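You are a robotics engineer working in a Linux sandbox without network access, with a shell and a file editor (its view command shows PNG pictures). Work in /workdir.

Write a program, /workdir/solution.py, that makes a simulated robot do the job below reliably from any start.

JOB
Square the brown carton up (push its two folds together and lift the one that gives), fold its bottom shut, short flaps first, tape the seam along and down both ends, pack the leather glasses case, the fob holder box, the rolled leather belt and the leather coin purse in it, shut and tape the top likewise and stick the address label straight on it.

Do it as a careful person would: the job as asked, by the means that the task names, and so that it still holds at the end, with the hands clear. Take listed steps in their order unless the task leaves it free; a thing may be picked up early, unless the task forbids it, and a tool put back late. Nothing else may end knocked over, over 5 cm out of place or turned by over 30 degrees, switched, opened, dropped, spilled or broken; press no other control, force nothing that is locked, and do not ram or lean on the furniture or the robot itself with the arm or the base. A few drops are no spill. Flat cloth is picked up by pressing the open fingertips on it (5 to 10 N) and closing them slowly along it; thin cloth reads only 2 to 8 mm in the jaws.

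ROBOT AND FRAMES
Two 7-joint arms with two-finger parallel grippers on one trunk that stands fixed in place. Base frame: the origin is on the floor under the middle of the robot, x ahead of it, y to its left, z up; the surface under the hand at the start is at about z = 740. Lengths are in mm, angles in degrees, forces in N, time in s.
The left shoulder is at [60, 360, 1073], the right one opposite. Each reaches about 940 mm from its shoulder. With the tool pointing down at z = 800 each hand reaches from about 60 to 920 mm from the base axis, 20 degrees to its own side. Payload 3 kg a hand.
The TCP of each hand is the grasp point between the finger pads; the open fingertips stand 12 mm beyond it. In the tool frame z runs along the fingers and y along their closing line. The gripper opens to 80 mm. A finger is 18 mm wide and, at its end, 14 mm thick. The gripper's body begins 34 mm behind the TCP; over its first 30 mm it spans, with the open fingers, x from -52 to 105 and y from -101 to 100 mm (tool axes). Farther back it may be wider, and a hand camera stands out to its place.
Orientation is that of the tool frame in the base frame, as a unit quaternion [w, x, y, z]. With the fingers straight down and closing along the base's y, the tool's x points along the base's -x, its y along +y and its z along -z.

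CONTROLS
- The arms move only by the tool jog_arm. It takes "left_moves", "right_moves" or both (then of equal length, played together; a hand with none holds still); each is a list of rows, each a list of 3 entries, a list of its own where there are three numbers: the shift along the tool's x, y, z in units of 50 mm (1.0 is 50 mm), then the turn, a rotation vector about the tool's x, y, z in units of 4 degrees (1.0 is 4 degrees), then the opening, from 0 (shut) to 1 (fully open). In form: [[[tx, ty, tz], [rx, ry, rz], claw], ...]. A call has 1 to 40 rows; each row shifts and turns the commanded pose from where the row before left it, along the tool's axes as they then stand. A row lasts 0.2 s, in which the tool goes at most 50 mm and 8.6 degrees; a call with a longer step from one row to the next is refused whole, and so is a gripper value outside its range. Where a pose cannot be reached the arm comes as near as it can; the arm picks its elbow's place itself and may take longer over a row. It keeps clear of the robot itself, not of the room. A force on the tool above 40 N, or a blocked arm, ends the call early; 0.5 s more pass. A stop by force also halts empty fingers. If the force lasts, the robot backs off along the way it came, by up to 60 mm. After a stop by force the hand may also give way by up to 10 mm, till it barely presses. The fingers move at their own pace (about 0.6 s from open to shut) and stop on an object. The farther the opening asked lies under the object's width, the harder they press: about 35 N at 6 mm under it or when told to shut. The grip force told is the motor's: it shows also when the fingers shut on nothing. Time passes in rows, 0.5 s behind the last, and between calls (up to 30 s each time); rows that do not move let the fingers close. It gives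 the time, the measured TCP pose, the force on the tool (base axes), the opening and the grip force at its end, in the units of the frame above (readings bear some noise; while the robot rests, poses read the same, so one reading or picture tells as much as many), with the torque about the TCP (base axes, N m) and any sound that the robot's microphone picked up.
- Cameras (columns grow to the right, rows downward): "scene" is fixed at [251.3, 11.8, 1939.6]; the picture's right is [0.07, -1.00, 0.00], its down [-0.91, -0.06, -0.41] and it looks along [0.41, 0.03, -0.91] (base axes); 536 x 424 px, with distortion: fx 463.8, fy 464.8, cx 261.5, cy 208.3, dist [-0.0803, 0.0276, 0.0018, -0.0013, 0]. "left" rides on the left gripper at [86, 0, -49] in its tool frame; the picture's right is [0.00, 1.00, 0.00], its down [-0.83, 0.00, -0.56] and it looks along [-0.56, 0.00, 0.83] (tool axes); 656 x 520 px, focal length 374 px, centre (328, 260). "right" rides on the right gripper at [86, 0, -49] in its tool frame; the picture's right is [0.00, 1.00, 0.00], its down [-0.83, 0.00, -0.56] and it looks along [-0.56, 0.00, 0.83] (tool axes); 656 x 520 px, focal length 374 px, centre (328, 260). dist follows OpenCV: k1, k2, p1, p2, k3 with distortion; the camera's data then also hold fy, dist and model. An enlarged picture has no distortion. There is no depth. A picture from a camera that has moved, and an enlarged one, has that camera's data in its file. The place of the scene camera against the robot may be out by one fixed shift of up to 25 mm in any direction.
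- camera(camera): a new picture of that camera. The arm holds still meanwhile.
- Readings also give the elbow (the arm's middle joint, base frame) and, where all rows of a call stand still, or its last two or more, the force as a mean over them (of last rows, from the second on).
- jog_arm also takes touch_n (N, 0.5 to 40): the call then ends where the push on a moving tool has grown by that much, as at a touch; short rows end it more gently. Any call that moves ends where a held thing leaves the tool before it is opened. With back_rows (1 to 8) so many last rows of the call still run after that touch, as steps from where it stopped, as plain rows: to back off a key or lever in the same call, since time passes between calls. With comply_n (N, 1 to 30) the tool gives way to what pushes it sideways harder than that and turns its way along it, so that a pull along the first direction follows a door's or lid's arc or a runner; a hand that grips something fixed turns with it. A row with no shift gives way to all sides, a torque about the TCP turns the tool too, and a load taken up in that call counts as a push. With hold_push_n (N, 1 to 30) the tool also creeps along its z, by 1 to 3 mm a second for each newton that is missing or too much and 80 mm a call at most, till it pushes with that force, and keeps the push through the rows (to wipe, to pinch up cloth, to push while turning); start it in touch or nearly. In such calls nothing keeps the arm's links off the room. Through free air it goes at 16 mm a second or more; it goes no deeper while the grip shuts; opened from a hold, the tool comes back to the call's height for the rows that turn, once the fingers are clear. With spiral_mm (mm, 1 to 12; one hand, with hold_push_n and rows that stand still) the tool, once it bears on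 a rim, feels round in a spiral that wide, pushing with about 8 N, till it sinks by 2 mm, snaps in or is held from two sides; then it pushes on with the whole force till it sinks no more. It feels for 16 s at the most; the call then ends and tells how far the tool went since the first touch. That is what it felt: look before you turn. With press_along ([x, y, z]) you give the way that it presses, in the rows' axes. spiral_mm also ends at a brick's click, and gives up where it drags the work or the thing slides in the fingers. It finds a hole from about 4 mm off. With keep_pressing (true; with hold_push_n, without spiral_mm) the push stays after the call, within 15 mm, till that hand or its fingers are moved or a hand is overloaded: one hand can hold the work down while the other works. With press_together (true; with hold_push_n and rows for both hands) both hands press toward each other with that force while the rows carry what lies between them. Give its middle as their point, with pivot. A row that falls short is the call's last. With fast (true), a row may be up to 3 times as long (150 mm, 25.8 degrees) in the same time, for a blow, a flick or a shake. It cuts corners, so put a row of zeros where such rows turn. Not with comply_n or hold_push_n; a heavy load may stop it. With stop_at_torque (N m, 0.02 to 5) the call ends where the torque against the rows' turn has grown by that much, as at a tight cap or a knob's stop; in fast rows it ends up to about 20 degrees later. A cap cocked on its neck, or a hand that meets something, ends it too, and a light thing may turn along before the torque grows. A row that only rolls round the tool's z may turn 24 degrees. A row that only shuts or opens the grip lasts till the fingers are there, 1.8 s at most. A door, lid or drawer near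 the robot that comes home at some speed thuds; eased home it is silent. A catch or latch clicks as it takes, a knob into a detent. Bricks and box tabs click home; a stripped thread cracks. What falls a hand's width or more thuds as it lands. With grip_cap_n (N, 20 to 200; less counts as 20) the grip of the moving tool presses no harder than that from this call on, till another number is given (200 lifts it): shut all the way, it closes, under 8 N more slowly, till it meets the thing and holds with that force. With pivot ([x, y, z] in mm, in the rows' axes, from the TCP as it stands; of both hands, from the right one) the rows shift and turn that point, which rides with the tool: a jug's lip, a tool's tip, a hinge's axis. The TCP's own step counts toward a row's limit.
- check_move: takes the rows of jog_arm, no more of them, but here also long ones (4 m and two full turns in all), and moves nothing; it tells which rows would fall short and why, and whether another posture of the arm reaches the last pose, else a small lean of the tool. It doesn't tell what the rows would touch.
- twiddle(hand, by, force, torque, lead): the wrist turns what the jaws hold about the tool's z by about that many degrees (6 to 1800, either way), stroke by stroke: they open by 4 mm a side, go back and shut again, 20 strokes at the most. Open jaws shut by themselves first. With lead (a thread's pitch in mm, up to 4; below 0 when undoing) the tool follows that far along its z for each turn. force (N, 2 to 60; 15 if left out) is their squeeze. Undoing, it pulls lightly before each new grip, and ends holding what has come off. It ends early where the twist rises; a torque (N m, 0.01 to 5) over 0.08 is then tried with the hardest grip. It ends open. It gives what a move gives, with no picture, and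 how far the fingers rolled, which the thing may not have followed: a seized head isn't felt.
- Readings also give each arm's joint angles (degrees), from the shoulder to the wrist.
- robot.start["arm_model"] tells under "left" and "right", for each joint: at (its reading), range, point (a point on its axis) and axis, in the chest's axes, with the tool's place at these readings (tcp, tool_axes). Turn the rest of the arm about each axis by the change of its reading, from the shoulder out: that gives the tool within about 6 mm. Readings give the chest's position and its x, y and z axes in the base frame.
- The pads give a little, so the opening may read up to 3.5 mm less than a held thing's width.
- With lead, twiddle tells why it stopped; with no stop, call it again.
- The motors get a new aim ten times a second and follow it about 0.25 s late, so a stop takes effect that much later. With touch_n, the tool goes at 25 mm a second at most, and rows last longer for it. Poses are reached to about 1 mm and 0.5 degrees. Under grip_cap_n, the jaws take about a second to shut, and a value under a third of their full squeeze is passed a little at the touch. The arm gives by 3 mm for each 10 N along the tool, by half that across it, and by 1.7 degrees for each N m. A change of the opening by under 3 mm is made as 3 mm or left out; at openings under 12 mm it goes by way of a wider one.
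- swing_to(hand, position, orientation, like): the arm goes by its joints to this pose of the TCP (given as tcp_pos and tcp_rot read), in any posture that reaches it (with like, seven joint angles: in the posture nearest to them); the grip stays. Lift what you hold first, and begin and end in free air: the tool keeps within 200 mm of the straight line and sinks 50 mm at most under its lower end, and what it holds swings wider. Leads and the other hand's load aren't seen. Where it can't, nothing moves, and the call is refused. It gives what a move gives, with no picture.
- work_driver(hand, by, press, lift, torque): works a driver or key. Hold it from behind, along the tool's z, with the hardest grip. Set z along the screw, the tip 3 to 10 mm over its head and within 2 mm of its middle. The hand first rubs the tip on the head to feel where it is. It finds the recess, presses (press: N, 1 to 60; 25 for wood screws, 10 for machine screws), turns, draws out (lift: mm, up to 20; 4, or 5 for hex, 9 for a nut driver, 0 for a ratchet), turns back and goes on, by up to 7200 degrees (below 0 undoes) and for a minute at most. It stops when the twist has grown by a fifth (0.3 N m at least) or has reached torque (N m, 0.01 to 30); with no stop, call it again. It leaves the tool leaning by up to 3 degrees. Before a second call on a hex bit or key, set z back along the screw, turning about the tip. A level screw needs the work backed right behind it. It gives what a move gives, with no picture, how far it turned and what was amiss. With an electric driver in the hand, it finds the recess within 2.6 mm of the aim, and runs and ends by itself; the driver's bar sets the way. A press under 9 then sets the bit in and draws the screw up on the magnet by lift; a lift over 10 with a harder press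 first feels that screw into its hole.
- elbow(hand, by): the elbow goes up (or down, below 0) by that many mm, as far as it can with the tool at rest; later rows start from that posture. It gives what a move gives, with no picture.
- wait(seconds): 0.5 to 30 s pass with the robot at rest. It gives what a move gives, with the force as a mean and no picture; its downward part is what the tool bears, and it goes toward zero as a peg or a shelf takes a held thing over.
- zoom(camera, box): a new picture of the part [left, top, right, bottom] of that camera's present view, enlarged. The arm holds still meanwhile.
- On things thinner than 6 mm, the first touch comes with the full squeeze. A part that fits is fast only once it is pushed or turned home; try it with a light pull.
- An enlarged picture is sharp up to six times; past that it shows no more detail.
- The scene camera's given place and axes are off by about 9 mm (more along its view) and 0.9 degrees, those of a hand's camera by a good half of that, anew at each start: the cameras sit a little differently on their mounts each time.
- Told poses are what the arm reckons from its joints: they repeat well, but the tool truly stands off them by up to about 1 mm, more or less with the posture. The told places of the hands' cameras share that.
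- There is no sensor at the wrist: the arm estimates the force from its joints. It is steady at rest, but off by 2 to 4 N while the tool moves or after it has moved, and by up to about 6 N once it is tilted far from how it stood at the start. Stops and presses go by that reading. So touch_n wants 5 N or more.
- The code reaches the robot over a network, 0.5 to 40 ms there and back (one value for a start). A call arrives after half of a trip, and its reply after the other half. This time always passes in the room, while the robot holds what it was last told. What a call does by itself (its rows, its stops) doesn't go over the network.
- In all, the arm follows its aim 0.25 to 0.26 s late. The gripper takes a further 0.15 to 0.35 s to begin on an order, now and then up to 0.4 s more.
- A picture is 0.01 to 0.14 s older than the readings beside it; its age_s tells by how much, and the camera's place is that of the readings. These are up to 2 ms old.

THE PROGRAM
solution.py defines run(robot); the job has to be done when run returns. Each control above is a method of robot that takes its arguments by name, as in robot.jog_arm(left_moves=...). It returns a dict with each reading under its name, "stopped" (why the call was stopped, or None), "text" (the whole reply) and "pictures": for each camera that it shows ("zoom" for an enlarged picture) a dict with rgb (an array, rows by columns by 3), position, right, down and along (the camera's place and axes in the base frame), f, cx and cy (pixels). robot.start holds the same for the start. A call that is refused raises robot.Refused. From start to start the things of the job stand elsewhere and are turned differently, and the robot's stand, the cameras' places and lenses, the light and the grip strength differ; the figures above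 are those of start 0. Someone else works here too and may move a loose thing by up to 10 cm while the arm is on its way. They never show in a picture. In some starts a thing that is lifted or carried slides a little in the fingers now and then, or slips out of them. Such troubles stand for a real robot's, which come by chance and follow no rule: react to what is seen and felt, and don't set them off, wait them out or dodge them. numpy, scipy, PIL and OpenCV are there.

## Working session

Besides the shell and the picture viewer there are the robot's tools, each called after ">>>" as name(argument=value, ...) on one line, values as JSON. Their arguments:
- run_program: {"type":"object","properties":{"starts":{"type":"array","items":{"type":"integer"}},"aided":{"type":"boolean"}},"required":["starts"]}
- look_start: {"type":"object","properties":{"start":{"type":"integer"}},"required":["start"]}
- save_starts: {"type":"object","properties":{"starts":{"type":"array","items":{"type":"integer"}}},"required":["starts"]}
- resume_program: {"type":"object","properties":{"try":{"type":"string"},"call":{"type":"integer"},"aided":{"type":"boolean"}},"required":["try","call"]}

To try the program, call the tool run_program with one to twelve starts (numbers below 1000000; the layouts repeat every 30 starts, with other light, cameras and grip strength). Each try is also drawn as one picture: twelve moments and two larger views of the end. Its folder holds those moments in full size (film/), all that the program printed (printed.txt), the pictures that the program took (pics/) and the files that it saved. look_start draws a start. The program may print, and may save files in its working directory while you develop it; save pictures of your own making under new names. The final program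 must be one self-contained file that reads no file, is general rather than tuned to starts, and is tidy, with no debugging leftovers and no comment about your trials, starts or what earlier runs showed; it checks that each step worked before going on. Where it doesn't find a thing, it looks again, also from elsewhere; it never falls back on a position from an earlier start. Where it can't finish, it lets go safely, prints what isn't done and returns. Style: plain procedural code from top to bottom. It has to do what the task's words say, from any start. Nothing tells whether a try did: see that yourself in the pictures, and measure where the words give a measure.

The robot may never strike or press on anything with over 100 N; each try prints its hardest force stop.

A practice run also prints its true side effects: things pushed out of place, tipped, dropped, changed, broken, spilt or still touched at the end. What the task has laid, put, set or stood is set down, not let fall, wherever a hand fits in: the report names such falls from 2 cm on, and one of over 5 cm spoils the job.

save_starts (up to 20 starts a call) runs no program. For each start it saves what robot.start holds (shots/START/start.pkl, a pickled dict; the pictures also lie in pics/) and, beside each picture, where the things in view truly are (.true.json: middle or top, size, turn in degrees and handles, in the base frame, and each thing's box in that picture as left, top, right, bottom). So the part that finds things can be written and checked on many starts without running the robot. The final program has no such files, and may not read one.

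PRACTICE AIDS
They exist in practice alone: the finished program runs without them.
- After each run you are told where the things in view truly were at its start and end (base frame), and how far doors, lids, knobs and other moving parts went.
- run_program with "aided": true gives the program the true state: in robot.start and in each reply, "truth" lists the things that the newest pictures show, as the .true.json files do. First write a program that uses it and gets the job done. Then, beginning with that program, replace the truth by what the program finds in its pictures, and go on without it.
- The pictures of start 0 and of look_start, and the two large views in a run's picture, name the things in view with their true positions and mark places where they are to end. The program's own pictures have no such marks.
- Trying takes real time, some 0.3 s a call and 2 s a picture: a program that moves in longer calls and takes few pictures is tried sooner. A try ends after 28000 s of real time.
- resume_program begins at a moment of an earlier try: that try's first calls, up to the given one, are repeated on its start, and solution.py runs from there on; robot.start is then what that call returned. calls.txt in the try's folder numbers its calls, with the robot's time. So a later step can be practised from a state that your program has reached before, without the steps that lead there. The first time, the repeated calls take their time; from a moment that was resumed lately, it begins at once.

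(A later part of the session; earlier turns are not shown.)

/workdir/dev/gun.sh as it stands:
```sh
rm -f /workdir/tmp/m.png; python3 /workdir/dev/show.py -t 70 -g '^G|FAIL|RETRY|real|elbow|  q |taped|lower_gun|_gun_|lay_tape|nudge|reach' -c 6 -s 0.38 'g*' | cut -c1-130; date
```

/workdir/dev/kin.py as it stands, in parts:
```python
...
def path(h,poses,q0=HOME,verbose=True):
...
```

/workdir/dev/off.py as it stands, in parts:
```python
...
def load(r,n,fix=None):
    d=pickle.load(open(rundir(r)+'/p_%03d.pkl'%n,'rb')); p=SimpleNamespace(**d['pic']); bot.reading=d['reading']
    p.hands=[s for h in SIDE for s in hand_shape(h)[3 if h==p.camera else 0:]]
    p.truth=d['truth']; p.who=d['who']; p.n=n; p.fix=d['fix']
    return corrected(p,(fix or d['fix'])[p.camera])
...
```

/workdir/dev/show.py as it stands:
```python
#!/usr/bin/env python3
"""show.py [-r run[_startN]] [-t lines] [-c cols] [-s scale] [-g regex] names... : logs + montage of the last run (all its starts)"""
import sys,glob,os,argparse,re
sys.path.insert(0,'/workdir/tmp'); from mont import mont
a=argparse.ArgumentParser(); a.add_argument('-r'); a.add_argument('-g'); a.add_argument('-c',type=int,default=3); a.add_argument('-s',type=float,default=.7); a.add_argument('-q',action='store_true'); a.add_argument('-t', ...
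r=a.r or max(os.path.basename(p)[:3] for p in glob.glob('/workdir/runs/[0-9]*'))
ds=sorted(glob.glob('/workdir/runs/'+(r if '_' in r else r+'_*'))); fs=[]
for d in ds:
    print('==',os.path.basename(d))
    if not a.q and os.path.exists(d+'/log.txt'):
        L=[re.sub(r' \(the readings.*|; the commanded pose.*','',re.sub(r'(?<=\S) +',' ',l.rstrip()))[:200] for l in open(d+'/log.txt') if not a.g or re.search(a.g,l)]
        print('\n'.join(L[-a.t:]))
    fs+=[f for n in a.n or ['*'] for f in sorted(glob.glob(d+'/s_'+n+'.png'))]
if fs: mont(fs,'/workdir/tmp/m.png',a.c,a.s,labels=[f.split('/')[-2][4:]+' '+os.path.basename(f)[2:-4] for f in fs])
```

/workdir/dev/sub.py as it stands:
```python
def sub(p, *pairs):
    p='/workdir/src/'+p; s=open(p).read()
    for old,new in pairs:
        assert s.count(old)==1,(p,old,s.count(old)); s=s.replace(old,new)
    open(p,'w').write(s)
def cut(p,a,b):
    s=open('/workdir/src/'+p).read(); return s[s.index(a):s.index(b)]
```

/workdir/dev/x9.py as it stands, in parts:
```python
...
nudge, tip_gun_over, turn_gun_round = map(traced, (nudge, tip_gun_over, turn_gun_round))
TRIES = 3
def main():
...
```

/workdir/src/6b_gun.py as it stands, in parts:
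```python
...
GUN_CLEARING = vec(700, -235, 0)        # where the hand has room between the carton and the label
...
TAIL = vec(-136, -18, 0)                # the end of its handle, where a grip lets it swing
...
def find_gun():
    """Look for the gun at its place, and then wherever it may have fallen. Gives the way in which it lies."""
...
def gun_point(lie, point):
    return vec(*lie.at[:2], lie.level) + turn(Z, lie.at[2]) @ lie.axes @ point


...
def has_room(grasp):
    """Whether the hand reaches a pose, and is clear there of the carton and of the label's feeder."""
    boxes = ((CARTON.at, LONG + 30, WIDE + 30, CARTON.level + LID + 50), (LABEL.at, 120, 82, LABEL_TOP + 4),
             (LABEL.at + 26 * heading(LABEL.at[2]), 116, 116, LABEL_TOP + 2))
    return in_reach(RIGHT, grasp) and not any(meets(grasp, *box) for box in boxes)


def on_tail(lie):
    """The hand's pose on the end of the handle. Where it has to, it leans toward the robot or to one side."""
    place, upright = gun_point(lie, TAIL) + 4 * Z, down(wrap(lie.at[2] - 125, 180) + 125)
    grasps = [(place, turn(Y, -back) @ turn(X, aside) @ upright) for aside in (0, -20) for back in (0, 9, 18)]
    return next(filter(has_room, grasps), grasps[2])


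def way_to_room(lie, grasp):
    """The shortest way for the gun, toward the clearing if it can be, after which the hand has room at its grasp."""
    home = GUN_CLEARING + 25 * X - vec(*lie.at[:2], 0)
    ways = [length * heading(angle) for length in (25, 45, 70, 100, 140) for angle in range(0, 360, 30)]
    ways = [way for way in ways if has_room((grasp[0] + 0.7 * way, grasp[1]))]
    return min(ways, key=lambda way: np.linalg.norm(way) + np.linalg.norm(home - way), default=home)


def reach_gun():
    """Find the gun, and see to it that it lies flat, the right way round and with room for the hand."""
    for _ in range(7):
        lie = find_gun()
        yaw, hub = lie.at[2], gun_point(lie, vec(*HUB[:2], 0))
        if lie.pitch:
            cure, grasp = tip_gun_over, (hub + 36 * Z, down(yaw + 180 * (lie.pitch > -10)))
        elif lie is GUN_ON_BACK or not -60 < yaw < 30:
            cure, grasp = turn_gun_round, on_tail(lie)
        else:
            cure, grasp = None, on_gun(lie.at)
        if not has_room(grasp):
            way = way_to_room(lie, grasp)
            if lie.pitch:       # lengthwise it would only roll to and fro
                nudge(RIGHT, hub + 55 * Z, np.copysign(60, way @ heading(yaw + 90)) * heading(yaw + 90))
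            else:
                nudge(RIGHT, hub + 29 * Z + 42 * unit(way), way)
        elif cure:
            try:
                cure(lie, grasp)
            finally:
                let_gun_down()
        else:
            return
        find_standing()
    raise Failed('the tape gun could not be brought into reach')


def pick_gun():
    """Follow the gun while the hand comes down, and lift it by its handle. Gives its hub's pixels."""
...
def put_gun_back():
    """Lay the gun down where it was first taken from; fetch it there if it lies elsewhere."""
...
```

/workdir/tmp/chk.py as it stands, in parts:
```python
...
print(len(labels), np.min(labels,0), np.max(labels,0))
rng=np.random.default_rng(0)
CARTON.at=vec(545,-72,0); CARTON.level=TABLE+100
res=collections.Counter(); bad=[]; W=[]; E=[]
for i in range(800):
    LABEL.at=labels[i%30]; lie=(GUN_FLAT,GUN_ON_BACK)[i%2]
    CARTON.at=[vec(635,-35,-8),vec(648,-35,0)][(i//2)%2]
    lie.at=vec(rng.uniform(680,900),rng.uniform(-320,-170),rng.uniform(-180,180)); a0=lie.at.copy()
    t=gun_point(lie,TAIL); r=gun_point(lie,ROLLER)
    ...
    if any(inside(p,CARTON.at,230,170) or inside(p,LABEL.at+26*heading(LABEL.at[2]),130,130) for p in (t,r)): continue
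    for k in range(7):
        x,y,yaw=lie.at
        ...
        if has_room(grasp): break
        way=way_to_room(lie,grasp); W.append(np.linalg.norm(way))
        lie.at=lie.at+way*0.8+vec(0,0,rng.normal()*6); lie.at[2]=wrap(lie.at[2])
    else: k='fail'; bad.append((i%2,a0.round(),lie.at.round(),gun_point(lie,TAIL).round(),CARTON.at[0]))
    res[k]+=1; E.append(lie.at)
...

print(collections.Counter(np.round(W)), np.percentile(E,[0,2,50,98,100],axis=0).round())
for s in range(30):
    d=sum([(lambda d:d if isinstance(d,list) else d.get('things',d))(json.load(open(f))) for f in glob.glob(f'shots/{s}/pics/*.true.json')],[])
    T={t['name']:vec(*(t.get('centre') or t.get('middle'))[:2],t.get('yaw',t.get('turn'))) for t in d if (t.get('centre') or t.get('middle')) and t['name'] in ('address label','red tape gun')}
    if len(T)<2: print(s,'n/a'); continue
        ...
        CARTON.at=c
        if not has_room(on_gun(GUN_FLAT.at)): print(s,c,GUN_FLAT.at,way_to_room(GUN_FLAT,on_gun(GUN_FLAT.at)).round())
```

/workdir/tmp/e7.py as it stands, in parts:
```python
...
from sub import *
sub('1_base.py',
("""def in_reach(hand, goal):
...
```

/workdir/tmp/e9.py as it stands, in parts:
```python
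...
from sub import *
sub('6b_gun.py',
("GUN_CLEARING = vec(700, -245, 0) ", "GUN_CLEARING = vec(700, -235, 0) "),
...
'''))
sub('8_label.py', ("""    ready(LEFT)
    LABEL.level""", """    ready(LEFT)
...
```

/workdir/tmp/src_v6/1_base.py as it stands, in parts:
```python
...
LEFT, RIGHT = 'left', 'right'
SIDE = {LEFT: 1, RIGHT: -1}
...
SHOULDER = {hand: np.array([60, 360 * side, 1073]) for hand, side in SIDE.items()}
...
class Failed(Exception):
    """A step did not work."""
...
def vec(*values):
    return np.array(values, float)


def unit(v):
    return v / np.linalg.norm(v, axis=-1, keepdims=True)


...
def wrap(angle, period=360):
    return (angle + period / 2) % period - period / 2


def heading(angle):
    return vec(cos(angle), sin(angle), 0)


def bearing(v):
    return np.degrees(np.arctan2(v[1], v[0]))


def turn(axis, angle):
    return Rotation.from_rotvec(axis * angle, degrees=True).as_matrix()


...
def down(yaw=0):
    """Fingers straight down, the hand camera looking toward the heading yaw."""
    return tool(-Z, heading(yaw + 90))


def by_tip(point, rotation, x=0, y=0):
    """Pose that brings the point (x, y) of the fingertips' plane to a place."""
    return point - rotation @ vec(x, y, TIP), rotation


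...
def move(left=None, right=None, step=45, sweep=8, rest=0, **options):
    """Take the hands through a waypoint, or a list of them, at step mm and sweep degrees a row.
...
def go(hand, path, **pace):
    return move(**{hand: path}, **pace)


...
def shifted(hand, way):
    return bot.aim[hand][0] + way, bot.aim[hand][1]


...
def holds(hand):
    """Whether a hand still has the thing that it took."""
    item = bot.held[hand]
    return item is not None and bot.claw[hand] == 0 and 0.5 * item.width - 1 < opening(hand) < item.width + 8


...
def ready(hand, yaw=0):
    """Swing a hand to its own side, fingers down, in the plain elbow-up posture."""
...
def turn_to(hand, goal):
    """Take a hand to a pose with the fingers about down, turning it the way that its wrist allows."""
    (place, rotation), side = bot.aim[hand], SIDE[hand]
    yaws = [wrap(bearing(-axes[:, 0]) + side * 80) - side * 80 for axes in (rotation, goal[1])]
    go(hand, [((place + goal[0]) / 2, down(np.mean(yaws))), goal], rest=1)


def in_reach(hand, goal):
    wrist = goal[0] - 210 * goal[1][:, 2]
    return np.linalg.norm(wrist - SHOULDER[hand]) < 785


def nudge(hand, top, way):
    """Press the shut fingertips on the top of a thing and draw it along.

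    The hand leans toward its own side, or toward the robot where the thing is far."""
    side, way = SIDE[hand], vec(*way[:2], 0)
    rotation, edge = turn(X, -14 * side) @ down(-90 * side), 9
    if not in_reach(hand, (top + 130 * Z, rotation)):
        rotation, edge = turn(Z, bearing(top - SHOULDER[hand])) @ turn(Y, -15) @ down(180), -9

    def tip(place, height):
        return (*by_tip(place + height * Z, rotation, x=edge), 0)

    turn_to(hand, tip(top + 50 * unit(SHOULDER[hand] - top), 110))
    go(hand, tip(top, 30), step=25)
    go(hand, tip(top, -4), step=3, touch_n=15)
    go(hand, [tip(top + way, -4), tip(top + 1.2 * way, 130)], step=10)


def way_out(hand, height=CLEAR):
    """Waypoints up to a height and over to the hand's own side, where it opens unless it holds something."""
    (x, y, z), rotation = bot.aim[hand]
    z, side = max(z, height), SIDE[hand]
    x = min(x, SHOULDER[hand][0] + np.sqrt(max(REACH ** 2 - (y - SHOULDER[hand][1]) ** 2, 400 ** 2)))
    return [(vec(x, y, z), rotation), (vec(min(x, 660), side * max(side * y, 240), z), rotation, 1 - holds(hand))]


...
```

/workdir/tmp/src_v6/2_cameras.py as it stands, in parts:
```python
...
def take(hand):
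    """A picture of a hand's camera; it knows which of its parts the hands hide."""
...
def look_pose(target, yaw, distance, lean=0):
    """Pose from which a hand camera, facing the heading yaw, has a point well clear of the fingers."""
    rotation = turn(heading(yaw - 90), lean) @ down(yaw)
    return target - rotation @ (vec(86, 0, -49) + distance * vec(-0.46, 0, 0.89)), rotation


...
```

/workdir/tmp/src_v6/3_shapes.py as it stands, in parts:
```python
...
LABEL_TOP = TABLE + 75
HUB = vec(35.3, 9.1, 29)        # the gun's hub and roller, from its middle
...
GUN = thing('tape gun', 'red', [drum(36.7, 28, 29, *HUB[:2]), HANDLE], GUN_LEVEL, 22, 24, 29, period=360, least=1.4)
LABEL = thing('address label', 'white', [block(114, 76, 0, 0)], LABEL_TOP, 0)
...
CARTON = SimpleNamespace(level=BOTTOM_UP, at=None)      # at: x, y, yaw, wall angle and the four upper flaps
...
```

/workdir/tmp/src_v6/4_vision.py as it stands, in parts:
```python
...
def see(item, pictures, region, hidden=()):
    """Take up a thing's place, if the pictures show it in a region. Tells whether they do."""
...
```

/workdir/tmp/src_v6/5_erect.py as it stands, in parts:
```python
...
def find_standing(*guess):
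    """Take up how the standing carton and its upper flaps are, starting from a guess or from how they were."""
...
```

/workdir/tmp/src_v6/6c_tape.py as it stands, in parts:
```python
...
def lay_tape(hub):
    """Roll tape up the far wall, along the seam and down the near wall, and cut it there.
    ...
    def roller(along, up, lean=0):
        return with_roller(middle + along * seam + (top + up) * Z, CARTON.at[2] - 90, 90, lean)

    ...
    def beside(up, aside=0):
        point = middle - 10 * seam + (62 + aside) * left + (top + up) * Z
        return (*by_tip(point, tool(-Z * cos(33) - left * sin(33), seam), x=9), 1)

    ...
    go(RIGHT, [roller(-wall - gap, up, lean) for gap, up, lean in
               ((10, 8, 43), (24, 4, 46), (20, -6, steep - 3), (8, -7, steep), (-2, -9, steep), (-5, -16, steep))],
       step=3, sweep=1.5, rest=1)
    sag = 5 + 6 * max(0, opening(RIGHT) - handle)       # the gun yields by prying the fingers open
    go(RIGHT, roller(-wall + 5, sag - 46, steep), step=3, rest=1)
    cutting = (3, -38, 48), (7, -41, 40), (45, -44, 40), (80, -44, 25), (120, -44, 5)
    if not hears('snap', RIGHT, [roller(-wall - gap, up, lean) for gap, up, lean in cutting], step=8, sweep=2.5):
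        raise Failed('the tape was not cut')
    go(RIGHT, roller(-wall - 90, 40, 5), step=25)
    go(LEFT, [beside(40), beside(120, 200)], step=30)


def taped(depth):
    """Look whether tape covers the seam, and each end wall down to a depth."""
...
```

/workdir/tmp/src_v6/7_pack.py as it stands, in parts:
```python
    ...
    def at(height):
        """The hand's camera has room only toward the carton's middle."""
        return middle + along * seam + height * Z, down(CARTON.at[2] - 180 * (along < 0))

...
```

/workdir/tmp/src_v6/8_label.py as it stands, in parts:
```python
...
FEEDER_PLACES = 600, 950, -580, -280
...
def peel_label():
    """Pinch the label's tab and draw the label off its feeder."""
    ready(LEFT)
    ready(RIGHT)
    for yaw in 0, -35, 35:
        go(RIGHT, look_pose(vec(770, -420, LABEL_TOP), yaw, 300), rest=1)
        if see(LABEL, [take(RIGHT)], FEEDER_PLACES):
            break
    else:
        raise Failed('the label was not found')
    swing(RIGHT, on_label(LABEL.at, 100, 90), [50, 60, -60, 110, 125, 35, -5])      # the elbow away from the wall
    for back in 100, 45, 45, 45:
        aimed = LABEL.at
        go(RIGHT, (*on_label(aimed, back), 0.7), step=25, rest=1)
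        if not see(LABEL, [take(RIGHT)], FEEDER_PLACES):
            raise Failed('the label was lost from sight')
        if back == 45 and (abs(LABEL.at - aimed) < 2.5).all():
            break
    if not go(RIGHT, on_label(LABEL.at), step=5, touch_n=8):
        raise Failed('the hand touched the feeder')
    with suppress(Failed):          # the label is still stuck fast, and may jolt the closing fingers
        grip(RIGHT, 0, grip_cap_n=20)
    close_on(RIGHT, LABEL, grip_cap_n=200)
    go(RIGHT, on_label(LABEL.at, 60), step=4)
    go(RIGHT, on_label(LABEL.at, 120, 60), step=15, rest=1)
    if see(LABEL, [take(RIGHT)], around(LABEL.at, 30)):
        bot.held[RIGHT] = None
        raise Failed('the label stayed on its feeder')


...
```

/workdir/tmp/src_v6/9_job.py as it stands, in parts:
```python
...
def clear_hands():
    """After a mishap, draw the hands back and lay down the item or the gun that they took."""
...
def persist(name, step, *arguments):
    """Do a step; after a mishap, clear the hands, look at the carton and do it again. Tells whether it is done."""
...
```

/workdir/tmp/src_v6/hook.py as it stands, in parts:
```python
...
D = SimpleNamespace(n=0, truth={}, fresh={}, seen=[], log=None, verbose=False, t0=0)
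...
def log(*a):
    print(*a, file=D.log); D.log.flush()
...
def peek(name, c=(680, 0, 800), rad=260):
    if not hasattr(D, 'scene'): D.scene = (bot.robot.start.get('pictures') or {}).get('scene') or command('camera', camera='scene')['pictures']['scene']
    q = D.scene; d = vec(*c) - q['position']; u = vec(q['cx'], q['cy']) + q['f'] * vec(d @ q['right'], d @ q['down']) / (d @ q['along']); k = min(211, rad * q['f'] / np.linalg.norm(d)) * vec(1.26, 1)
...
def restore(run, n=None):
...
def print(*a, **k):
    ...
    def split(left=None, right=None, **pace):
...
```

```bash
cd /workdir && sed -n '1585,1588p;787,789p' solution.py; grep -n -B12 -A8 'FAIL peel_label' runs/136_start3/log.txt | cut -c1-170; echo; grep -B7 -A3 'FAIL push_folds' runs/136_start26/log.txt | cut -c1-190; echo; grep -E '^G' runs/136_start24/log.txt | cut -c1-120; ls runs/136_start3/*.png
```

```text
        if squeeze() < 9:
            move(**arc(*np.linspace(36, 78, 10)), step=6, sweep=2)
            move(**in_step(fingers(angle, np.interp(angle, [36, 60], [45, 125]), 0) for angle in range(72, 35, -6)),
        grip(RIGHT, 0, grip_cap_n=20)
    close_on(RIGHT, LABEL, grip_cap_n=200)
    go(RIGHT, on_label(LABEL.at, 60), step=4)
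    go(RIGHT, on_label(LABEL.at, 120, 60), step=15, rest=1)
146-  ! 430 ['heard: snap']
147-  ! 439 ["stopped in row 12 (right hand): touch; the commanded pose now lies on the row's line, as far along as the tool got"]
148-439 put_gun_back:1317 r (702 -271 769) e(0 0 0) F(-1 2 -2) o22 
149-  see 446 standing [642 -43   1  93  84  90  90  90] q1.6 err [ 0.3 -2.2] yaw 0.6 ang 87 bb=90 bt=90 fb=90 ft=90 lt=90 rt=90
150-  taped 454 True [ 68  60  60  61  61  66  68  72  68  69  77  70  68  95 110  94]
151-STAGE 454 tape the top True
152-  see 458 address label [ 770.7 -414.5  -14.9] q1.6 err [-0.3  0.5  0.1]
153-  see 461 address label [ 771.  -414.6  -15. ] q1.7 err [ 0.   0.4 -0. ]
154-  see 463 address label [ 771.1 -414.8  -15.2] q1.7 err [ 0.1  0.2 -0.2]
155-465 peel_label:1585 r (728 -405 840) e(1 -1 3) F(0 2 6) o1 
156-466 peel_label:1586 r (728 -405 842) e(1 -1 5) F(-2 3 10) o1 
157-  ! 467 ['stopped in row 3 (right hand): the force on the tool passed its limit at 40 N (the readings are from after the stop); the commanded pose is now the measured
158:  FAIL peel_label:1587 [ 55  59 -57 111 133  24   8] [ 725.5 -405.   844.9] F [-1.7  3.5  4.4]
159-RETRY 467 While trying to peel the label: stopped in row 3 (right hand): the force on the tool passed its limit at 40 N (the readings are from after the stop); 
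160-  ## 468 retry467 @639,31,790 y0.0 t90 bbf=90 btf=90 bw=92 lbf=89 ltf=90 rtf=90
161-  see 479 standing [642 -43   0  93  85  90  90  90] q1.6 err [ 0.4 -2.1] yaw 0.3 ang 87 bb=90 bt=90 fb=90 ft=90 lt=90 rt=90
162-  see 483 address label [ 829.1 -172.    44.2] q0.4 err [107.1 248.  -45.8]
163-  see 485 address label [ 879.2 -261.8  -55.3] q0.3 err [149.2 130.2  69.7]
164-  see 487 address label [ 816.3 -170.4   -7.4] q0.1 err [ 85.3 275.6  47.6]
165-RETRY 487 While trying to peel the label: the label was not found
166-  ## 488 retry487 @639,31,790 y0.0 t90 btf=90 bw=92

48 push_folds:784 l (602 200 755) e(0 7 0) F(-0 16 0) o0 
48 push_folds:784 r (603 -159 774) e(0 -8 -0) F(-1 -17 1) o0 
49 push_folds:786 l (601 150 754) e(-0 3 -0) F(0 6 -2) o0 
49 push_folds:786 r (603 -195 827) e(1 -3 1) F(-1 -7 2) o0 
50 push_folds:788 l (603 79 759) e(1 3 4) F(0 7 4) o0 
50 push_folds:788 r (603 -177 893) e(1 -3 2) F(-2 -10 3) o0 
  ! 51 ['stopped in row 6 (right hand): the force on the tool passed its limit at 40 N (the readings are from after the stop); the commanded pose is now the measured one']
  FAIL push_folds:789 [ 17  40  10 115  15  21 -80] [  9  18   6 126  10  35 -84] [601.1  75.7 756.5] [ 603.  -203.3  885.5] F [0.8 0.3 1.4] [-1.2 -4.   0.2]
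RETRY 51 While trying to open the carton and stand it on end: stopped in row 6 (right hand): the force on the tool passed its limit at 40 N (the readings are f
  ## 52 retry51 bw=112
  see 63 lying [613.6 -16.4   0.2  30.5] q1.6

G 179 [0] [ 713.9 -260.5   -1.2] true [713.0, -261.0, 769.0] -2.0 0
G ---- drop 207 lower_gun [ 704.4 -250.2 1137. ] 0.0 heard: thud
G 221 [0] [ 786.4 -119.3 -142.5] true [788.0, -119.0, 769.0] -143.0 0
G  -> nudge 221 [ -61.4 -115.7    0. ]
G 234 [0] [ 722.1 -231.2 -139.9] true [723.0, -230.0, 769.0] -140.0 0
G  -> nudge 234 [ 50.  -86.6   0. ]
G 404 [0] [ 723.8 -232.7 -139.8] true [725.0, -232.0, 769.0] -140.0 0
G  -> nudge 404 [ 50.  -86.6   0. ]
G 424 [0] [ 725.  -234.1 -140. ] true [726.0, -233.0, 769.0] -140.0 0
G  -> nudge 424 [70.  0.  0.]
G 437 [0] [ 774.4 -234.2 -137.1] true [775.0, -233.0, 769.0] -137.0 0
G  -> nudge 437 [ 12.5 -21.7   0. ]
G 450 [0] [ 781.3 -249.  -136. ] true [782.0, -248.0, 769.0] -136.0 0
G  -> nudge 450 [ 12.5 -21.7   0. ]
G 467 [0] [ 789.1 -268.2 -135.1] true [791.0, -266.0, 769.0] -135.0 0
G  -> turn_gun_round 467 
G 488 [0] [ 746.7 -242.9   -0.9] true [746.0, -243.0, 769.0] -1.0 0
G ---- drop 518 lower_gun [ 709.  -189.8 1055.7] 0.0 
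G 533 [1] [ 681.5 -289.5  172.5] true [686.0, -288.0, 767.0] 171.0 175
G  -> turn_gun_round 533 
G 554 [0] [ 743.9 -240.2    1.3] true [744.0, -240.0, 769.0] 1.0 0
G 637 [0] [ 713.7 -260.1   -0.8] true [713.0, -261.0, 769.0] -1.0 0
runs/136_start3/film.png
runs/136_start3/s_4end.png
runs/136_start3/s_farB.png
runs/136_start3/s_farT.png
runs/136_start3/s_nearB.png
runs/136_start3/s_nearT.png
runs/136_start3/s_retry339.png
runs/136_start3/s_retry467.png
runs/136_start3/s_retry487.png
runs/136_start3/s_retry507.png
runs/136_start3/s_retry527.png
runs/136_start3/s_retry547.png
runs/136_start3/s_retry567.png
runs/136_start3/s_retry587.png
runs/136_start3/s_retry607.png
```

```bash
cd /workdir && for d in runs/136_*  runs/12[0-8]_* runs/11[0-9]_*; do [ -f $d/log.txt ] || continue; if grep -q 'STAGE.*peel' $d/log.txt; then echo "$(basename $d) $(grep -B8 'STAGE.*peel' $d/log.txt | grep -E 'see.*label' | tail -1 | sed 's/.*label//') | $(grep -E 'peel_label|peel the label:' $d/log.txt | head -3 | sed 's/peel_label:[0-9]* r ([^)]*)//' | cut -c1-50 | tr '\n' ';')"; fi; done | cut -c1-200
```

```text
136_start1  [ 836.2 -592.3  -25.7] q0.1 err [ 146.2 -202.3  -12.7] | 502  e(1 -1 3) F(1 -4 7) o1 ;503  e(1 -1 3) F(1 -4 7) o1 ;
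136_start10  [ 740.8 -592.8  -55.3] q0.2 err [  95.8 -192.8  -50.3] | 
136_start13  [ 791.6 -585.4  -43.1] q0.2 err [ 107.6 -177.4  -33.1] | 477  e(1 -1 5) F(-0 -0 10) o0 ;478  e(1 -1 5) F(-0 0 9) o0 ;
136_start17  [ 800.9 -586.7    1.7] q0.7 err [ 141.9 -201.7    6.7] | 426  e(4 -1 4) F(7 -1 8) o0 ;427  e(4 -1 4) F(8 -0 8) o0 ;
136_start22  [ 638.  -617.1   52.6] q0.1 err [ -45.  -186.1   38.6] | 454  e(1 0 4) F(-0 3 8) o1 ;455  e(1 0 4) F(0 4 7) o1 ;
136_start24  [ 850.7 -590.8  -18.7] q0.2 err [ 151.7 -187.8   -1.7] | 598  e(2 -1 4) F(5 -2 8) o0 ;599  e(2 -1 4) F(4 -2 8) o0 ;
136_start26  [ 818.2 -580.9  -34.3] q0.3 err [ 145.2 -185.9  -36.3] | 451  e(2 -0 2) F(4 -5 2) o0 ;452  e(2 -0 2) F(4 -5 2) o0 ;
136_start3  [ 811.1 -140.5  -54.3] q0.1 err [ 77.1 304.5   0.7] | 465  e(1 -1 3) F(0 2 6) o1 ;466  e(1 -1 5) F(-2 3 10) o1 ;  FAIL peel_label:1587 [ 55  59 -57 111 133  24   ;
136_start5  [ 685.1 -627.8   85. ] q0.4 err [ -28.9 -171.8   63. ] | 
136_start8  [ 576.5 -624.1   81.1] q0.4 err [ -68.5 -182.1   69.1] | 427  e(2 -0 2) F(-1 0 7) o1 ;
110_start6  [ 784.5 -558.6  -45.7] q0.2 err [  84.5 -190.6  -16.7] | 
115_start10  [ 745.4 -595.4  -51.6] q0.2 err [ 101.4 -197.4  -47.6] | 
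115_start12  [ 603.7 -621.7   67.7] q0.3 err [ -60.3 -194.7   61.7] | 379  e(2 1 3) F(3 -2 10) o1 ;380  e(2 1 3) F(3 -2 10) o1 ;
115_start14  [ 630.  -600.2   -1.9] q0.7 err [ -63.  -174.2   -3.9] | 
115_start15  [ 807.2 -574.4  -29. ] q0.2 err [  98.2 -187.4   -8. ] | 379  e(1 -0 3) F(3 -1 4) o1 ;380  e(1 -0 3) F(3 -1 4) o1 ;
115_start16  [ 817.9 -600.1  -60.9] q0.3 err [ 162.9 -245.1  -35.9] | 
115_start17  [ 816.9 -595.5  -31.6] q0.2 err [ 158.9 -221.5  -21.6] | 442  e(-1 0 5) F(-7 4 10) o0 ;443  e(-1 0 5) F(-7 4 10) o0 ;
115_start18  [ 880.  -587.6  -27.3] q0.1 err [ 180.  -128.6  -46.3] | 392  e(2 1 4) F(4 2 6) o0 ;393  e(2 1 4) F(4 2 6) o0 ;
115_start19  [ 802.6 -596.9    1.2] q0.8 err [  97.6 -170.9   -7.8] | 529  e(3 1 4) F(4 -1 6) o0 ;530  e(2 1 4) F(4 -0 6) o0 ;
115_start20  [ 755.5 -568.9  -40.4] q0.3 err [  93.5 -194.9  -18.4] | 
115_start21  [ 637.9 -639.3  -34.3] q0.2 err [ -20.1 -143.3  -60.3] | 402  e(2 0 4) F(7 -0 10) o1 ;403  e(2 0 4) F(7 -0 10) o1 ;
```

```bash
cd /workdir && python3 - <<'E'
import pickle
from PIL import Image
d='runs/136_start3/'
ims=[Image.fromarray(pickle.load(open(d+'p_%d.pkl'%n,'rb'))['pic']['rgb']) for n in (463,483)]+[Image.open(d+'s_retry467.png').resize((656,520))]
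W=Image.new('RGB',(656*3,520))
for i,m in enumerate(ims): W.paste(m,(656*i,0))
W.resize((1476,390)).save('tmp/m.png')
E
```

```text
(no output)
```

View /workdir/tmp/m.png

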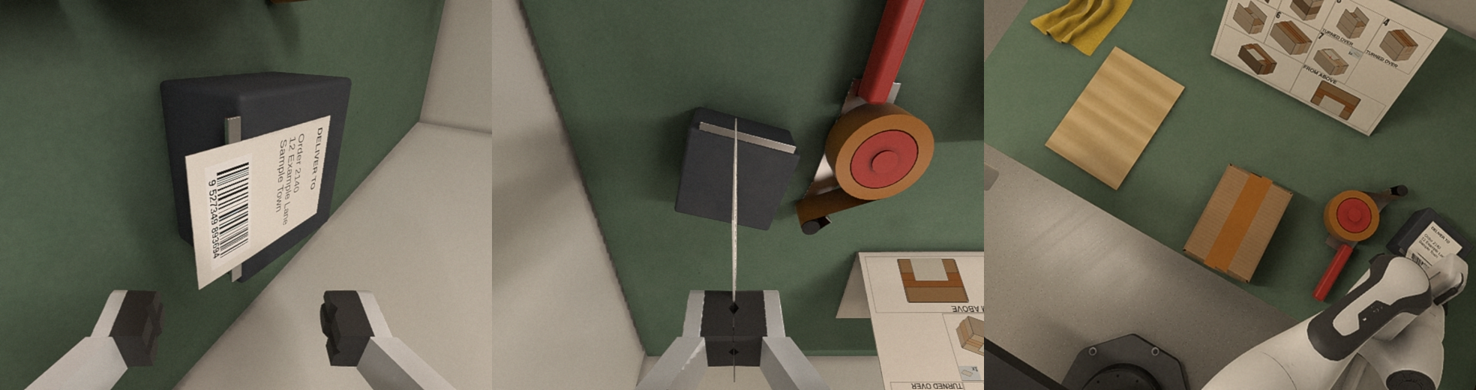

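```bash
cd /workdir && cat > tmp/ed.py <<'E'
import sys; sys.path.insert(0,'dev')
from sub import sub
sub('8_label.py',
('''            break
    else:
        raise Failed('the label was not found')
''','''            break
        if holds(RIGHT):            # it has come off in a try that was cut short
            return
    else:
        raise Failed('the label was not found')
'''))
sub('6b_gun.py',
('for aside in (0, -20) for back','for aside in (0, -20, 20) for back'),
('''def way_to_room(lie, grasp):
    """The shortest way for the gun, toward the clearing if it can be, after which the hand has room at its grasp."""
    home = GUN_CLEARING + 25 * X - vec(*lie.at[:2], 0)
''','''def way_to_room(lie, hub, grasp):
    """A short way for the gun, toward the clearing and not up to the feeder, that gives the hand room at its grasp."""
    home, least = GUN_CLEARING + 25 * X - vec(*lie.at[:2], 0), min(-1, LABEL.at[1] + 135 - hub[1])
'''),
('if has_room((grasp[0] + 0.7 * way, grasp[1]))]','if way[1] > least and has_room((grasp[0] + 0.7 * way, grasp[1]))]'),
('way_to_room(lie, grasp)\n','way_to_room(lie, hub, grasp)\n'))
sub('6c_tape.py',
('''    go(RIGHT, roller(-wall - 90, 40, 5), step=25)
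    go(LEFT, [beside(40), beside(120, 200)], step=30)
''','''    move([beside(40), beside(120, 200)], [roller(-wall - 110, -15, 5), roller(-wall - 90, 40, 5)], step=30)
'''))
E
python3 tmp/ed.py; sed -i 's/way=way_to_room(lie,grasp)/way=way_to_room(lie,gun_point(lie,vec(*HUB[:2],0)),grasp)/; s/way_to_room(GUN_FLAT,on_gun/way_to_room(GUN_FLAT,gun_point(GUN_FLAT,vec(*HUB[:2],0)),on_gun/; s/rng.uniform(-320,-170)/rng.uniform(-310,-110)/; s/range(800)/range(1200)/' tmp/chk.py; python3 tmp/chk.py 2>&1 | cut -c1-200; grep -E '^G' runs/136_start17/log.txt runs/136_start10/log.txt -h | cut -c1-120
```

```text
30 [ 732. -457. -120.] [ 809. -390.  -55.]
Counter({0: 336, 1: 303, 'fail': 134, 2: 76, 3: 14, 4: 8, 6: 5, 5: 4})
(1, array([ 766., -132.,  -98.]), array([ 725., -235.,  -69.]), array([ 693., -102.,  767.]), np.float64(635.0))
(1, array([ 861., -214.,  -96.]), array([ 725., -235., -102.]), array([ 770., -105.,  767.]), np.float64(648.0))
(1, array([ 895., -155.,  -69.]), array([ 725., -235.,  -53.]), array([ 657., -116.,  767.]), np.float64(648.0))
(0, array([ 845., -138.,  -91.]), array([ 725., -235.,  -97.]), array([724., -98., 767.]), np.float64(648.0))
(1, array([ 751., -151.,  -99.]), array([ 725., -235.,  -96.]), array([ 756., -101.,  767.]), np.float64(648.0))
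(1, array([ 696., -215.,  -26.]), array([ 725., -235.,  -31.]), array([ 618., -150.,  767.]), np.float64(635.0))
(0, array([ 899., -240., -118.]), array([ 725., -235., -120.]), array([ 778., -109.,  767.]), np.float64(635.0))
(0, array([ 809., -215.,  -88.]), array([ 725., -235.,  -68.]), array([ 658., -115.,  767.]), np.float64(648.0))
(1, array([ 881., -145., -116.]), array([ 725., -235., -119.]), array([ 807., -125.,  767.]), np.float64(635.0))
(1, array([ 738., -144., -118.]), array([ 725., -235., -112.]), array([ 794., -116.,  767.]), np.float64(648.0))
(1, array([ 758., -204.,  -98.]), array([ 725., -235., -104.]), array([ 775., -107.,  767.]), np.float64(635.0))
(0, array([ 794., -217.,  -77.]), array([ 725., -235.,  -62.]), array([ 644., -124.,  767.]), np.float64(635.0))
(1, array([ 861., -230.,  -74.]), array([ 725., -235.,  -79.]), array([717., -98., 767.]), np.float64(635.0))
(1, array([ 810., -242.,  -71.]), array([ 725., -235.,  -75.]), array([707., -99., 767.]), np.float64(648.0))
(0, array([ 850., -210., -114.]), array([ 725., -235., -111.]), array([ 757., -102.,  767.]), np.float64(635.0))
(1, array([ 751., -167.,   -6.]), array([ 725., -235.,  -21.]), array([ 604., -170.,  767.]), np.float64(635.0))
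(0, array([ 762., -215., -102.]), array([ 725., -235., -107.]), array([ 748., -100.,  767.]), np.float64(648.0))
(1, array([ 763., -168.,  -97.]), array([ 725., -235.,  -80.]), array([720., -98., 767.]), np.float64(635.0))
(1, array([ 796., -217., -100.]), array([ 725., -235., -113.]), array([ 795., -117.,  767.]), np.float64(635.0))
(1, array([ 761., -234.,  -92.]), array([ 725., -235.,  -79.]), array([717., -98., 767.]), np.float64(648.0))
(1, array([ 807., -151.,  -61.]), array([ 725., -235.,  -66.]), array([ 687., -103.,  767.]), np.float64(635.0))
(0, array([ 876., -208., -125.]), array([ 725., -235., -126.]), array([ 790., -114.,  767.]), np.float64(648.0))
(0, array([ 768., -210., -108.]), array([ 725., -235., -107.]), array([ 748., -100.,  767.]), np.float64(635.0))
(1, array([ 816., -256.,  -41.]), array([ 725., -235.,  -44.]), array([ 640., -127.,  767.]), np.float64(648.0))
(1, array([ 804., -181., -108.]), array([ 725., -235., -113.]), array([ 795., -117.,  767.]), np.float64(648.0))
True [ 0.14700031 -0.34202014 -0.92812345]
Counter({np.float64(0.0): 424, np.float64(1.0): 114, np.float64(25.0): 110, np.float64(100.0): 97, np.float64(70.0): 88, np.float64(140.0): 85, np.float64(45.0): 58, np.float64(4.0): 26, np.float64(2.
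 [ 678. -302. -176.]
 [ 750. -233.    8.]
 [ 898. -124.  174.]
 [ 965. -111.  180.]]
16 n/a
17 [648. -35.   0.] [ 740. -250.    0.] [-12.  22.   0.]
17 [640. -50.  -5.] [ 740. -250.    0.] [-12.  22.   0.]
19 n/a
G 130 [0] [ 741.5 -250.9    0.2] true [740.0, -250.0, 769.0] 0.0 0
G  -> nudge 130 [-21.7  12.5   0. ]
G 143 [0] [ 723.5 -240.6    1.9] true [722.0, -239.0, 769.0] 2.0 0
G 336 [0] [ 724.5 -240.3    2.7] true [723.0, -239.0, 769.0] 3.0 0
G 376 [2] [ 810.7 -228.4 -157.3] true [809.0, -227.0, 789.0] -157.0 90
G  -> tip_gun_over 376 
G 396 [0] [ 713.6 -239.     6.5] true [712.0, -238.0, 769.0] 7.0 0
G 461 [0] [ 713.8 -239.     6.6] true [712.0, -238.0, 769.0] 7.0 0
G 153 [0] [ 715.6 -243.1   -5.3] true [715.0, -243.0, 769.0] -5.0 0
G ---- drop 167 lay_tape [ 815.6 -176.1  994.1] 0.0 
G 182 [2] [ 728.8 -142.1 -173.8] true [731.0, -145.0, 789.0] -172.0 90
G  -> nudge 182 [  6.5 -59.6   0. ]
G 199 [1] [ 760.6 -263.5 -148.8] true [760.0, -261.0, 768.0] -150.0 177
G  -> turn_gun_round 199 
G 220 [0] [ 750.5 -240.3   -1. ] true [750.0, -240.0, 769.0] -1.0 0
G  -> nudge 220 [-25.   0.   0.]
G 233 [0] [ 740.6 -239.9   -0.6] true [740.0, -240.0, 769.0] 0.0 0
G  -> nudge 233 [-21.7  12.5   0. ]
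G 246 [0] [ 723.5 -229.     1.9] true [723.0, -229.0, 769.0] 2.0 0
G 261 [0] [ 723.6 -229.2    1.9] true [723.0, -229.0, 769.0] 2.0 0
G 480 [0] [ 718.5 -244.4   -5.8] true [718.0, -244.0, 769.0] -6.0 0
G 581 [0] [ 718.9 -243.8   -6. ] true [718.0, -244.0, 769.0] -6.0 0
```

```bash
cd /workdir && cat > tmp/ed.py <<'E'
import sys; sys.path.insert(0,'dev')
from sub import sub, cut
sub('6b_gun.py',
(cut('6b_gun.py','def way_to_room','def reach_gun'),
'''def make_room(lie, hub, grasp):
    """Move the gun a short way, not up to the feeder, so that the hand has room at its grasp; or else turn it."""
    home, least = GUN_CLEARING + 25 * X - vec(*lie.at[:2], 0), min(-1, LABEL.at[1] + 135 - hub[1])
    ways = [length * heading(angle) for length in (25, 45, 70, 100, 140) for angle in range(0, 360, 30)]
    ways = [way for way in ways if way[1] > least and has_room((grasp[0] + 0.7 * way, grasp[1]))]
    way = min(ways, key=lambda way: np.linalg.norm(way) + np.linalg.norm(home - way), default=home)
    aside = heading(lie.at[2] + 90)
    if lie.pitch:       # lengthwise it would only roll to and fro
        nudge(RIGHT, hub + 55 * Z, np.copysign(60, way @ aside) * aside)
    elif ways or np.linalg.norm(home) > 40:
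        nudge(RIGHT, hub + 29 * Z + 42 * unit(way), way)
    else:               # its handle points at the carton, and is pushed away from it
        aside *= np.copysign(1, -aside[1])
        nudge(RIGHT, gun_point(lie, TAIL + 70 * X) + 9 * Z - 38 * aside, 75 * aside)


'''),
(cut('6b_gun.py','            way = way_to_room','        elif cure:'),'            make_room(lie, hub, grasp)\n'),
('for _ in range(7):\n        lie = find_gun()','for _ in range(9):\n        lie = find_gun()'))
E
python3 tmp/ed.py; python3 - <<'E'
s=open('/workdir/tmp/chk.py').read()
a=s.index("        way=way_to_room"); b=s.index("    else: k='fail'")
s=s[:a]+"        make_room(lie,gun_point(lie,vec(*HUB[:2],0)),grasp)\n"+s[b:s.index('print(collections.Counter(np.round(W))')]
s=s.replace("rng=np.random.default_rng(0)","""rng=np.random.default_rng(0)
def nudge(hand,top,way):
    if top[2]>785: lie.at=lie.at+way*0.85+vec(0,0,rng.normal()*4)
    else:
        h=gun_point(lie,vec(*HUB[:2],0)); a=28*np.sign(np.cross(top-h,way)[2]); c=h+turn(Z,a)@(vec(*lie.at[:2],h[2])-h); lie.at=vec(c[0],c[1],lie.at[2]+a)
    lie.at[2]=wrap(lie.at[2])
""").replace("range(7)","range(9)").replace("range(1200)","range(700)")
open('/workdir/tmp/chk.py','w').write(s)
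E
python3 tmp/chk.py 2>&1 | cut -c1-200
cat > dev/x12.py <<'E'
exec(open('/workdir/dev/x9.py').read().split('TRIES = 3')[0])
def main():
    restore('115_start19', 126); D.show = False
    go(RIGHT, shifted(RIGHT, 20 * Z)); ready(RIGHT); go(RIGHT, look_pose(vec(770, -420, LABEL_TOP), 0, 300), rest=1); see(LABEL, [take(RIGHT)], FEEDER_PLACES)
    D.show = True; GUN.home = vec(743, -250, 0)
    for k in range(3):
        lie = find_gun(); aside = heading(lie.at[2] + 90)
        if lie.at[2] < -75: break
        nudge(RIGHT, gun_point(lie, TAIL + 70 * X) + 9 * Z - 38 * aside, 75 * aside); find_standing()
    persist('recover', lambda: (clear_hands(), put_gun_back(), find_standing()))
    t = D.truth['red tape gun']; log('G end', t['centre'], t['yaw'], t['tilt'], 'home', GUN.home); D.show = False
    lay_tape(pick_gun()); put_gun_back(); find_standing(*CARTON.at[:4], 90, 90, 90, 90); taped(52)
    peek('gz', rad=400)
E
dev/mk.sh dev/x12.py
```

```text
30 [ 732. -457. -120.] [ 809. -390.  -55.]
Counter({1: 194, 0: 193, 2: 87, 3: 34, 4: 17, 5: 2})
True [ 0.14700031 -0.34202014 -0.92812345]
```

>>> resume_program(try="115_start19", call=126, aided=true)

```text
start 19: the program ran to its end; ended at 669 s after 169 calls; force stops 1, the hardest at 40 N; side effects: carton back bottom is still touched; carton front bottom is still touched; tape gun is still touched; picture: runs/137_start19/film.png
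truly, at the start (base frame, mm): brown carton middle [728.0, 50.0, 742.0], turned -124.0 degrees; leather glasses case middle [834.0, 346.0, 761.0], turned -93.0 degrees; brown carton inside top [693.0, 73.0, 813.0], turned -124.0 degrees; fob holder box middle [739.0, 346.0, 763.0], turned -86.0 degrees; rolled leather belt middle [644.0, 395.0, 760.0], turned 120.0 degrees; leather coin purse middle [647.0, 295.0, 757.0], turned -2.0 degrees; address label middle [797.0, -409.0, 815.0], turned -80.0 degrees; brown carton right bottom flap middle [567.0, -47.0, 744.0], turned to -0.0 degrees (shut 90.0, open 0.0); brown carton back bottom flap middle [580.0, -20.0, 751.0], turned to 0.0 degrees (shut 90.0, open 0.0); brown carton right wall middle [633.0, -92.0, 744.0], turned to 2.0 degrees (shut 90.0, open 0.0); order board middle [739.0, 346.0, 743.0], turned -90.0 degrees; brown carton back wall middle [650.0, -67.0, 751.0], turned to 178.0 degrees (shut 90.0, open 0.0)
truly, at the end (base frame, mm): brown carton middle [648.0, 113.0, 859.0], turned -170.0 degrees; leather glasses case middle [834.0, 346.0, 761.0], turned -93.0 degrees; brown carton inside top [661.0, 42.0, 901.0], turned -170.0 degrees; fob holder box middle [739.0, 346.0, 763.0], turned -86.0 degrees; rolled leather belt middle [644.0, 395.0, 760.0], turned 120.0 degrees; leather coin purse middle [647.0, 295.0, 757.0], turned -2.0 degrees; address label middle [798.0, -422.0, 815.0], turned -76.0 degrees; brown carton right bottom flap middle [593.0, 28.0, 903.0], turned to 90.0 degrees (shut 90.0, open 0.0); red tape gun middle [838.0, 3.0, 988.0], turned 89.0 degrees; brown carton back bottom flap middle [661.0, 6.0, 907.0], turned to 90.3 degrees (shut 90.0, open 0.0); brown carton right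 wall middle [557.0, 24.0, 859.0], turned to 87.2 degrees (shut 90.0, open 0.0); brown carton front bottom flap middle [655.0, 78.0, 907.0], turned to 90.3 degrees (shut 90.0, open 0.0); brown carton back wall middle [667.0, -30.0, 859.0], turned to 92.8 degrees (shut 90.0, open 0.0); brown carton left bottom flap middle [723.0, 55.0, 903.0], turned to 90.0 degrees (shut 90.0, open 0.0); brown carton right top flap middle [557.0, 24.0, 779.0], turned to 0.1 degrees (shut 90.0, open 0.0); brown carton back top flap middle [667.0, -28.0, 775.0], turned to 1.7 degrees (shut 90.0, open 0.0)
truly, parts that move: brown carton right bottom flap turns from 90 (shut) to 0 (open) degrees: -0 at the start, -0 to 117.7 on the way, 90 at the end; brown carton back bottom flap turns from 90 (shut) to 0 (open) degrees: 0 at the start, -6.1 to 90.3 on the way, 90.3 at the end; brown carton right wall turns from 90 (shut) to 0 (open) degrees: 2 at the start, 2 to 135 on the way, 87.2 at the end; brown carton back wall turns from 90 (shut) to 0 (open) degrees: 178 at the start, 45 to 178 on the way, 92.8 at the end; brown carton left bottom flap turns from 90 (shut) to 0 (open) degrees: 0 at the start, 0 to 117 on the way, 90 at the end; brown carton front bottom flap turns from 90 (shut) to 0 (open) degrees: 0 at the start, -5.5 to 90.3 on the way, 90.3 at the end; brown carton left wall turns from 90 (shut) to 0 (open) degrees: 2 at the start, 2 to 135 on the way, 87.4 at the end; brown carton left top flap turns from 90 (shut) to 0 (open) degrees: 0 at the start, 0 to 0 on the way, 0 at the end
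While trying to recover: a pose was out of reach
While trying to recover: stopped in row 2 (right hand): the force on the tool passed its limit at 40 N (the readings are from after the stop); the commanded pose is now the measured one
```

```bash
cd /workdir && bash dev/gun.sh | grep -v -E 'lay_tape' | head -50
```

```text
== 137_start19
G 8 [0] [ 740.2 -249.5 0.2] [1.8] true [740.0, -250.0, 769.0] 0.0 0
G -> nudge 8
G 21 [0] [ 748. -209.1 -25.4] [1.7] true [747.0, -209.0, 769.0] -25.0 0
G -> nudge 21
G 34 [0] [ 772. -177.4 -50.8] [1.8] true [771.0, -176.0, 769.0] -50.0 0
G -> nudge 34
G 55 [0] [ 806.3 -163.7 -75.4] [1.4 0.4 0.4 0.3 0.6] true [805.0, -161.0, 769.0] -76.0 0
G -> nudge 55
  ! 59 ['right hand out of reach, approached as far as the arm can: row 5 (row 5: the arm is stretched; short by 7.0 mm and 0.0 de
  FAIL nudge:280 [ 6 83 9 25 -9 57 -181] [ 903.5 -237.3 807.7] F [-0.7 -1.2 3.9]
RETRY 59 While trying to recover: a pose was out of reach
G 84 [0] [ 831. -180.9 -75.6] [1.4 0.3 0.5 0.3 0.7] true [830.0, -178.0, 769.0] -76.0 0
G -> nudge 84
  FAIL nudge:280 [ 6 62 0 61 17 57 -93] [ 827.9 -243.6 808.2] F [-0.3 -0.6 0.7]
RETRY 88 While trying to recover: stopped in row 2 (right hand): the force on the tool passed its limit at 40 N
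G 112 [0] [ 830.7 -181.1 -76.1] [1.4 0.3 0.5 0.3 0.7] true [829.0, -178.0, 769.0] -76.0 0
G -> nudge 112
G 129 [0] [ 828. -190.7 -79.8] [1.4 0.3 0.5 0.3 0.7] true [827.0, -187.0, 769.0] -80.0 0
G -> turn_gun_round 129
138 let_gun_down:1192 r (596 -252 786) e(0 0 0) F(-0 0 -2) o22
G 150 [0] [ 729.9 -236.2 -0.3] [1.8] true [729.0, -236.0, 769.0] 0.0 0
G end [729.0, -236.0, 769.0] 0.0 0 home [ 743. -250. 0.]
  ! 168 ['right hand out of reach, approached as far as the arm can: row 14 (row 14: the arm is stretched; short by 24.0 mm and 1.
FAILED a pose was out of reach
real s 318 robot s 669 calls 169
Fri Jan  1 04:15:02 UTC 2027
```

```bash
cd /workdir && cat > tmp/ed.py <<'E'
import sys; sys.path.insert(0,'dev')
from sub import sub, cut
sub('1_base.py',
(cut('1_base.py','def nudge','def way_out'),
'''def nudge(hand, top, way):
    """Press the shut fingertips on the top of a thing and draw it along.

    The hand leans away from the carton where it is near that, or toward the robot where the thing is far."""
    side, way = SIDE[hand], vec(*way[:2], 0)
    far = not all(in_reach(hand, (place + 130 * Z, down())) for place in (top, top + 1.2 * way))

    def tip(place, height):
        if far:
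            rotation = turn(Z, bearing(top - SHOULDER[hand])) @ turn(Y, -15) @ down(180)
        else:
            rotation = turn(X, -side * np.interp(side * place[1], [150, 210], [14, 3])) @ down(-90 * side)
        return (*by_tip(place + height * Z, rotation, x=-9 if far else 9), 0)

    turn_to(hand, tip(top + 50 * unit(SHOULDER[hand] - top), 110))
    go(hand, tip(top, 30), step=25)
    go(hand, tip(top, -4), step=3, touch_n=15)
    go(hand, [tip(top + way, -4), tip(top + 1.2 * way, 130)], step=10)


'''))
E
python3 tmp/ed.py; sed -i 's/^    lay_tape(pick_gun()); put_gun_back(); find_standing.*$/    persist("tape", tape_end)/' dev/x12.py; dev/mk.sh dev/x12.py
```

```text
(no output)
```

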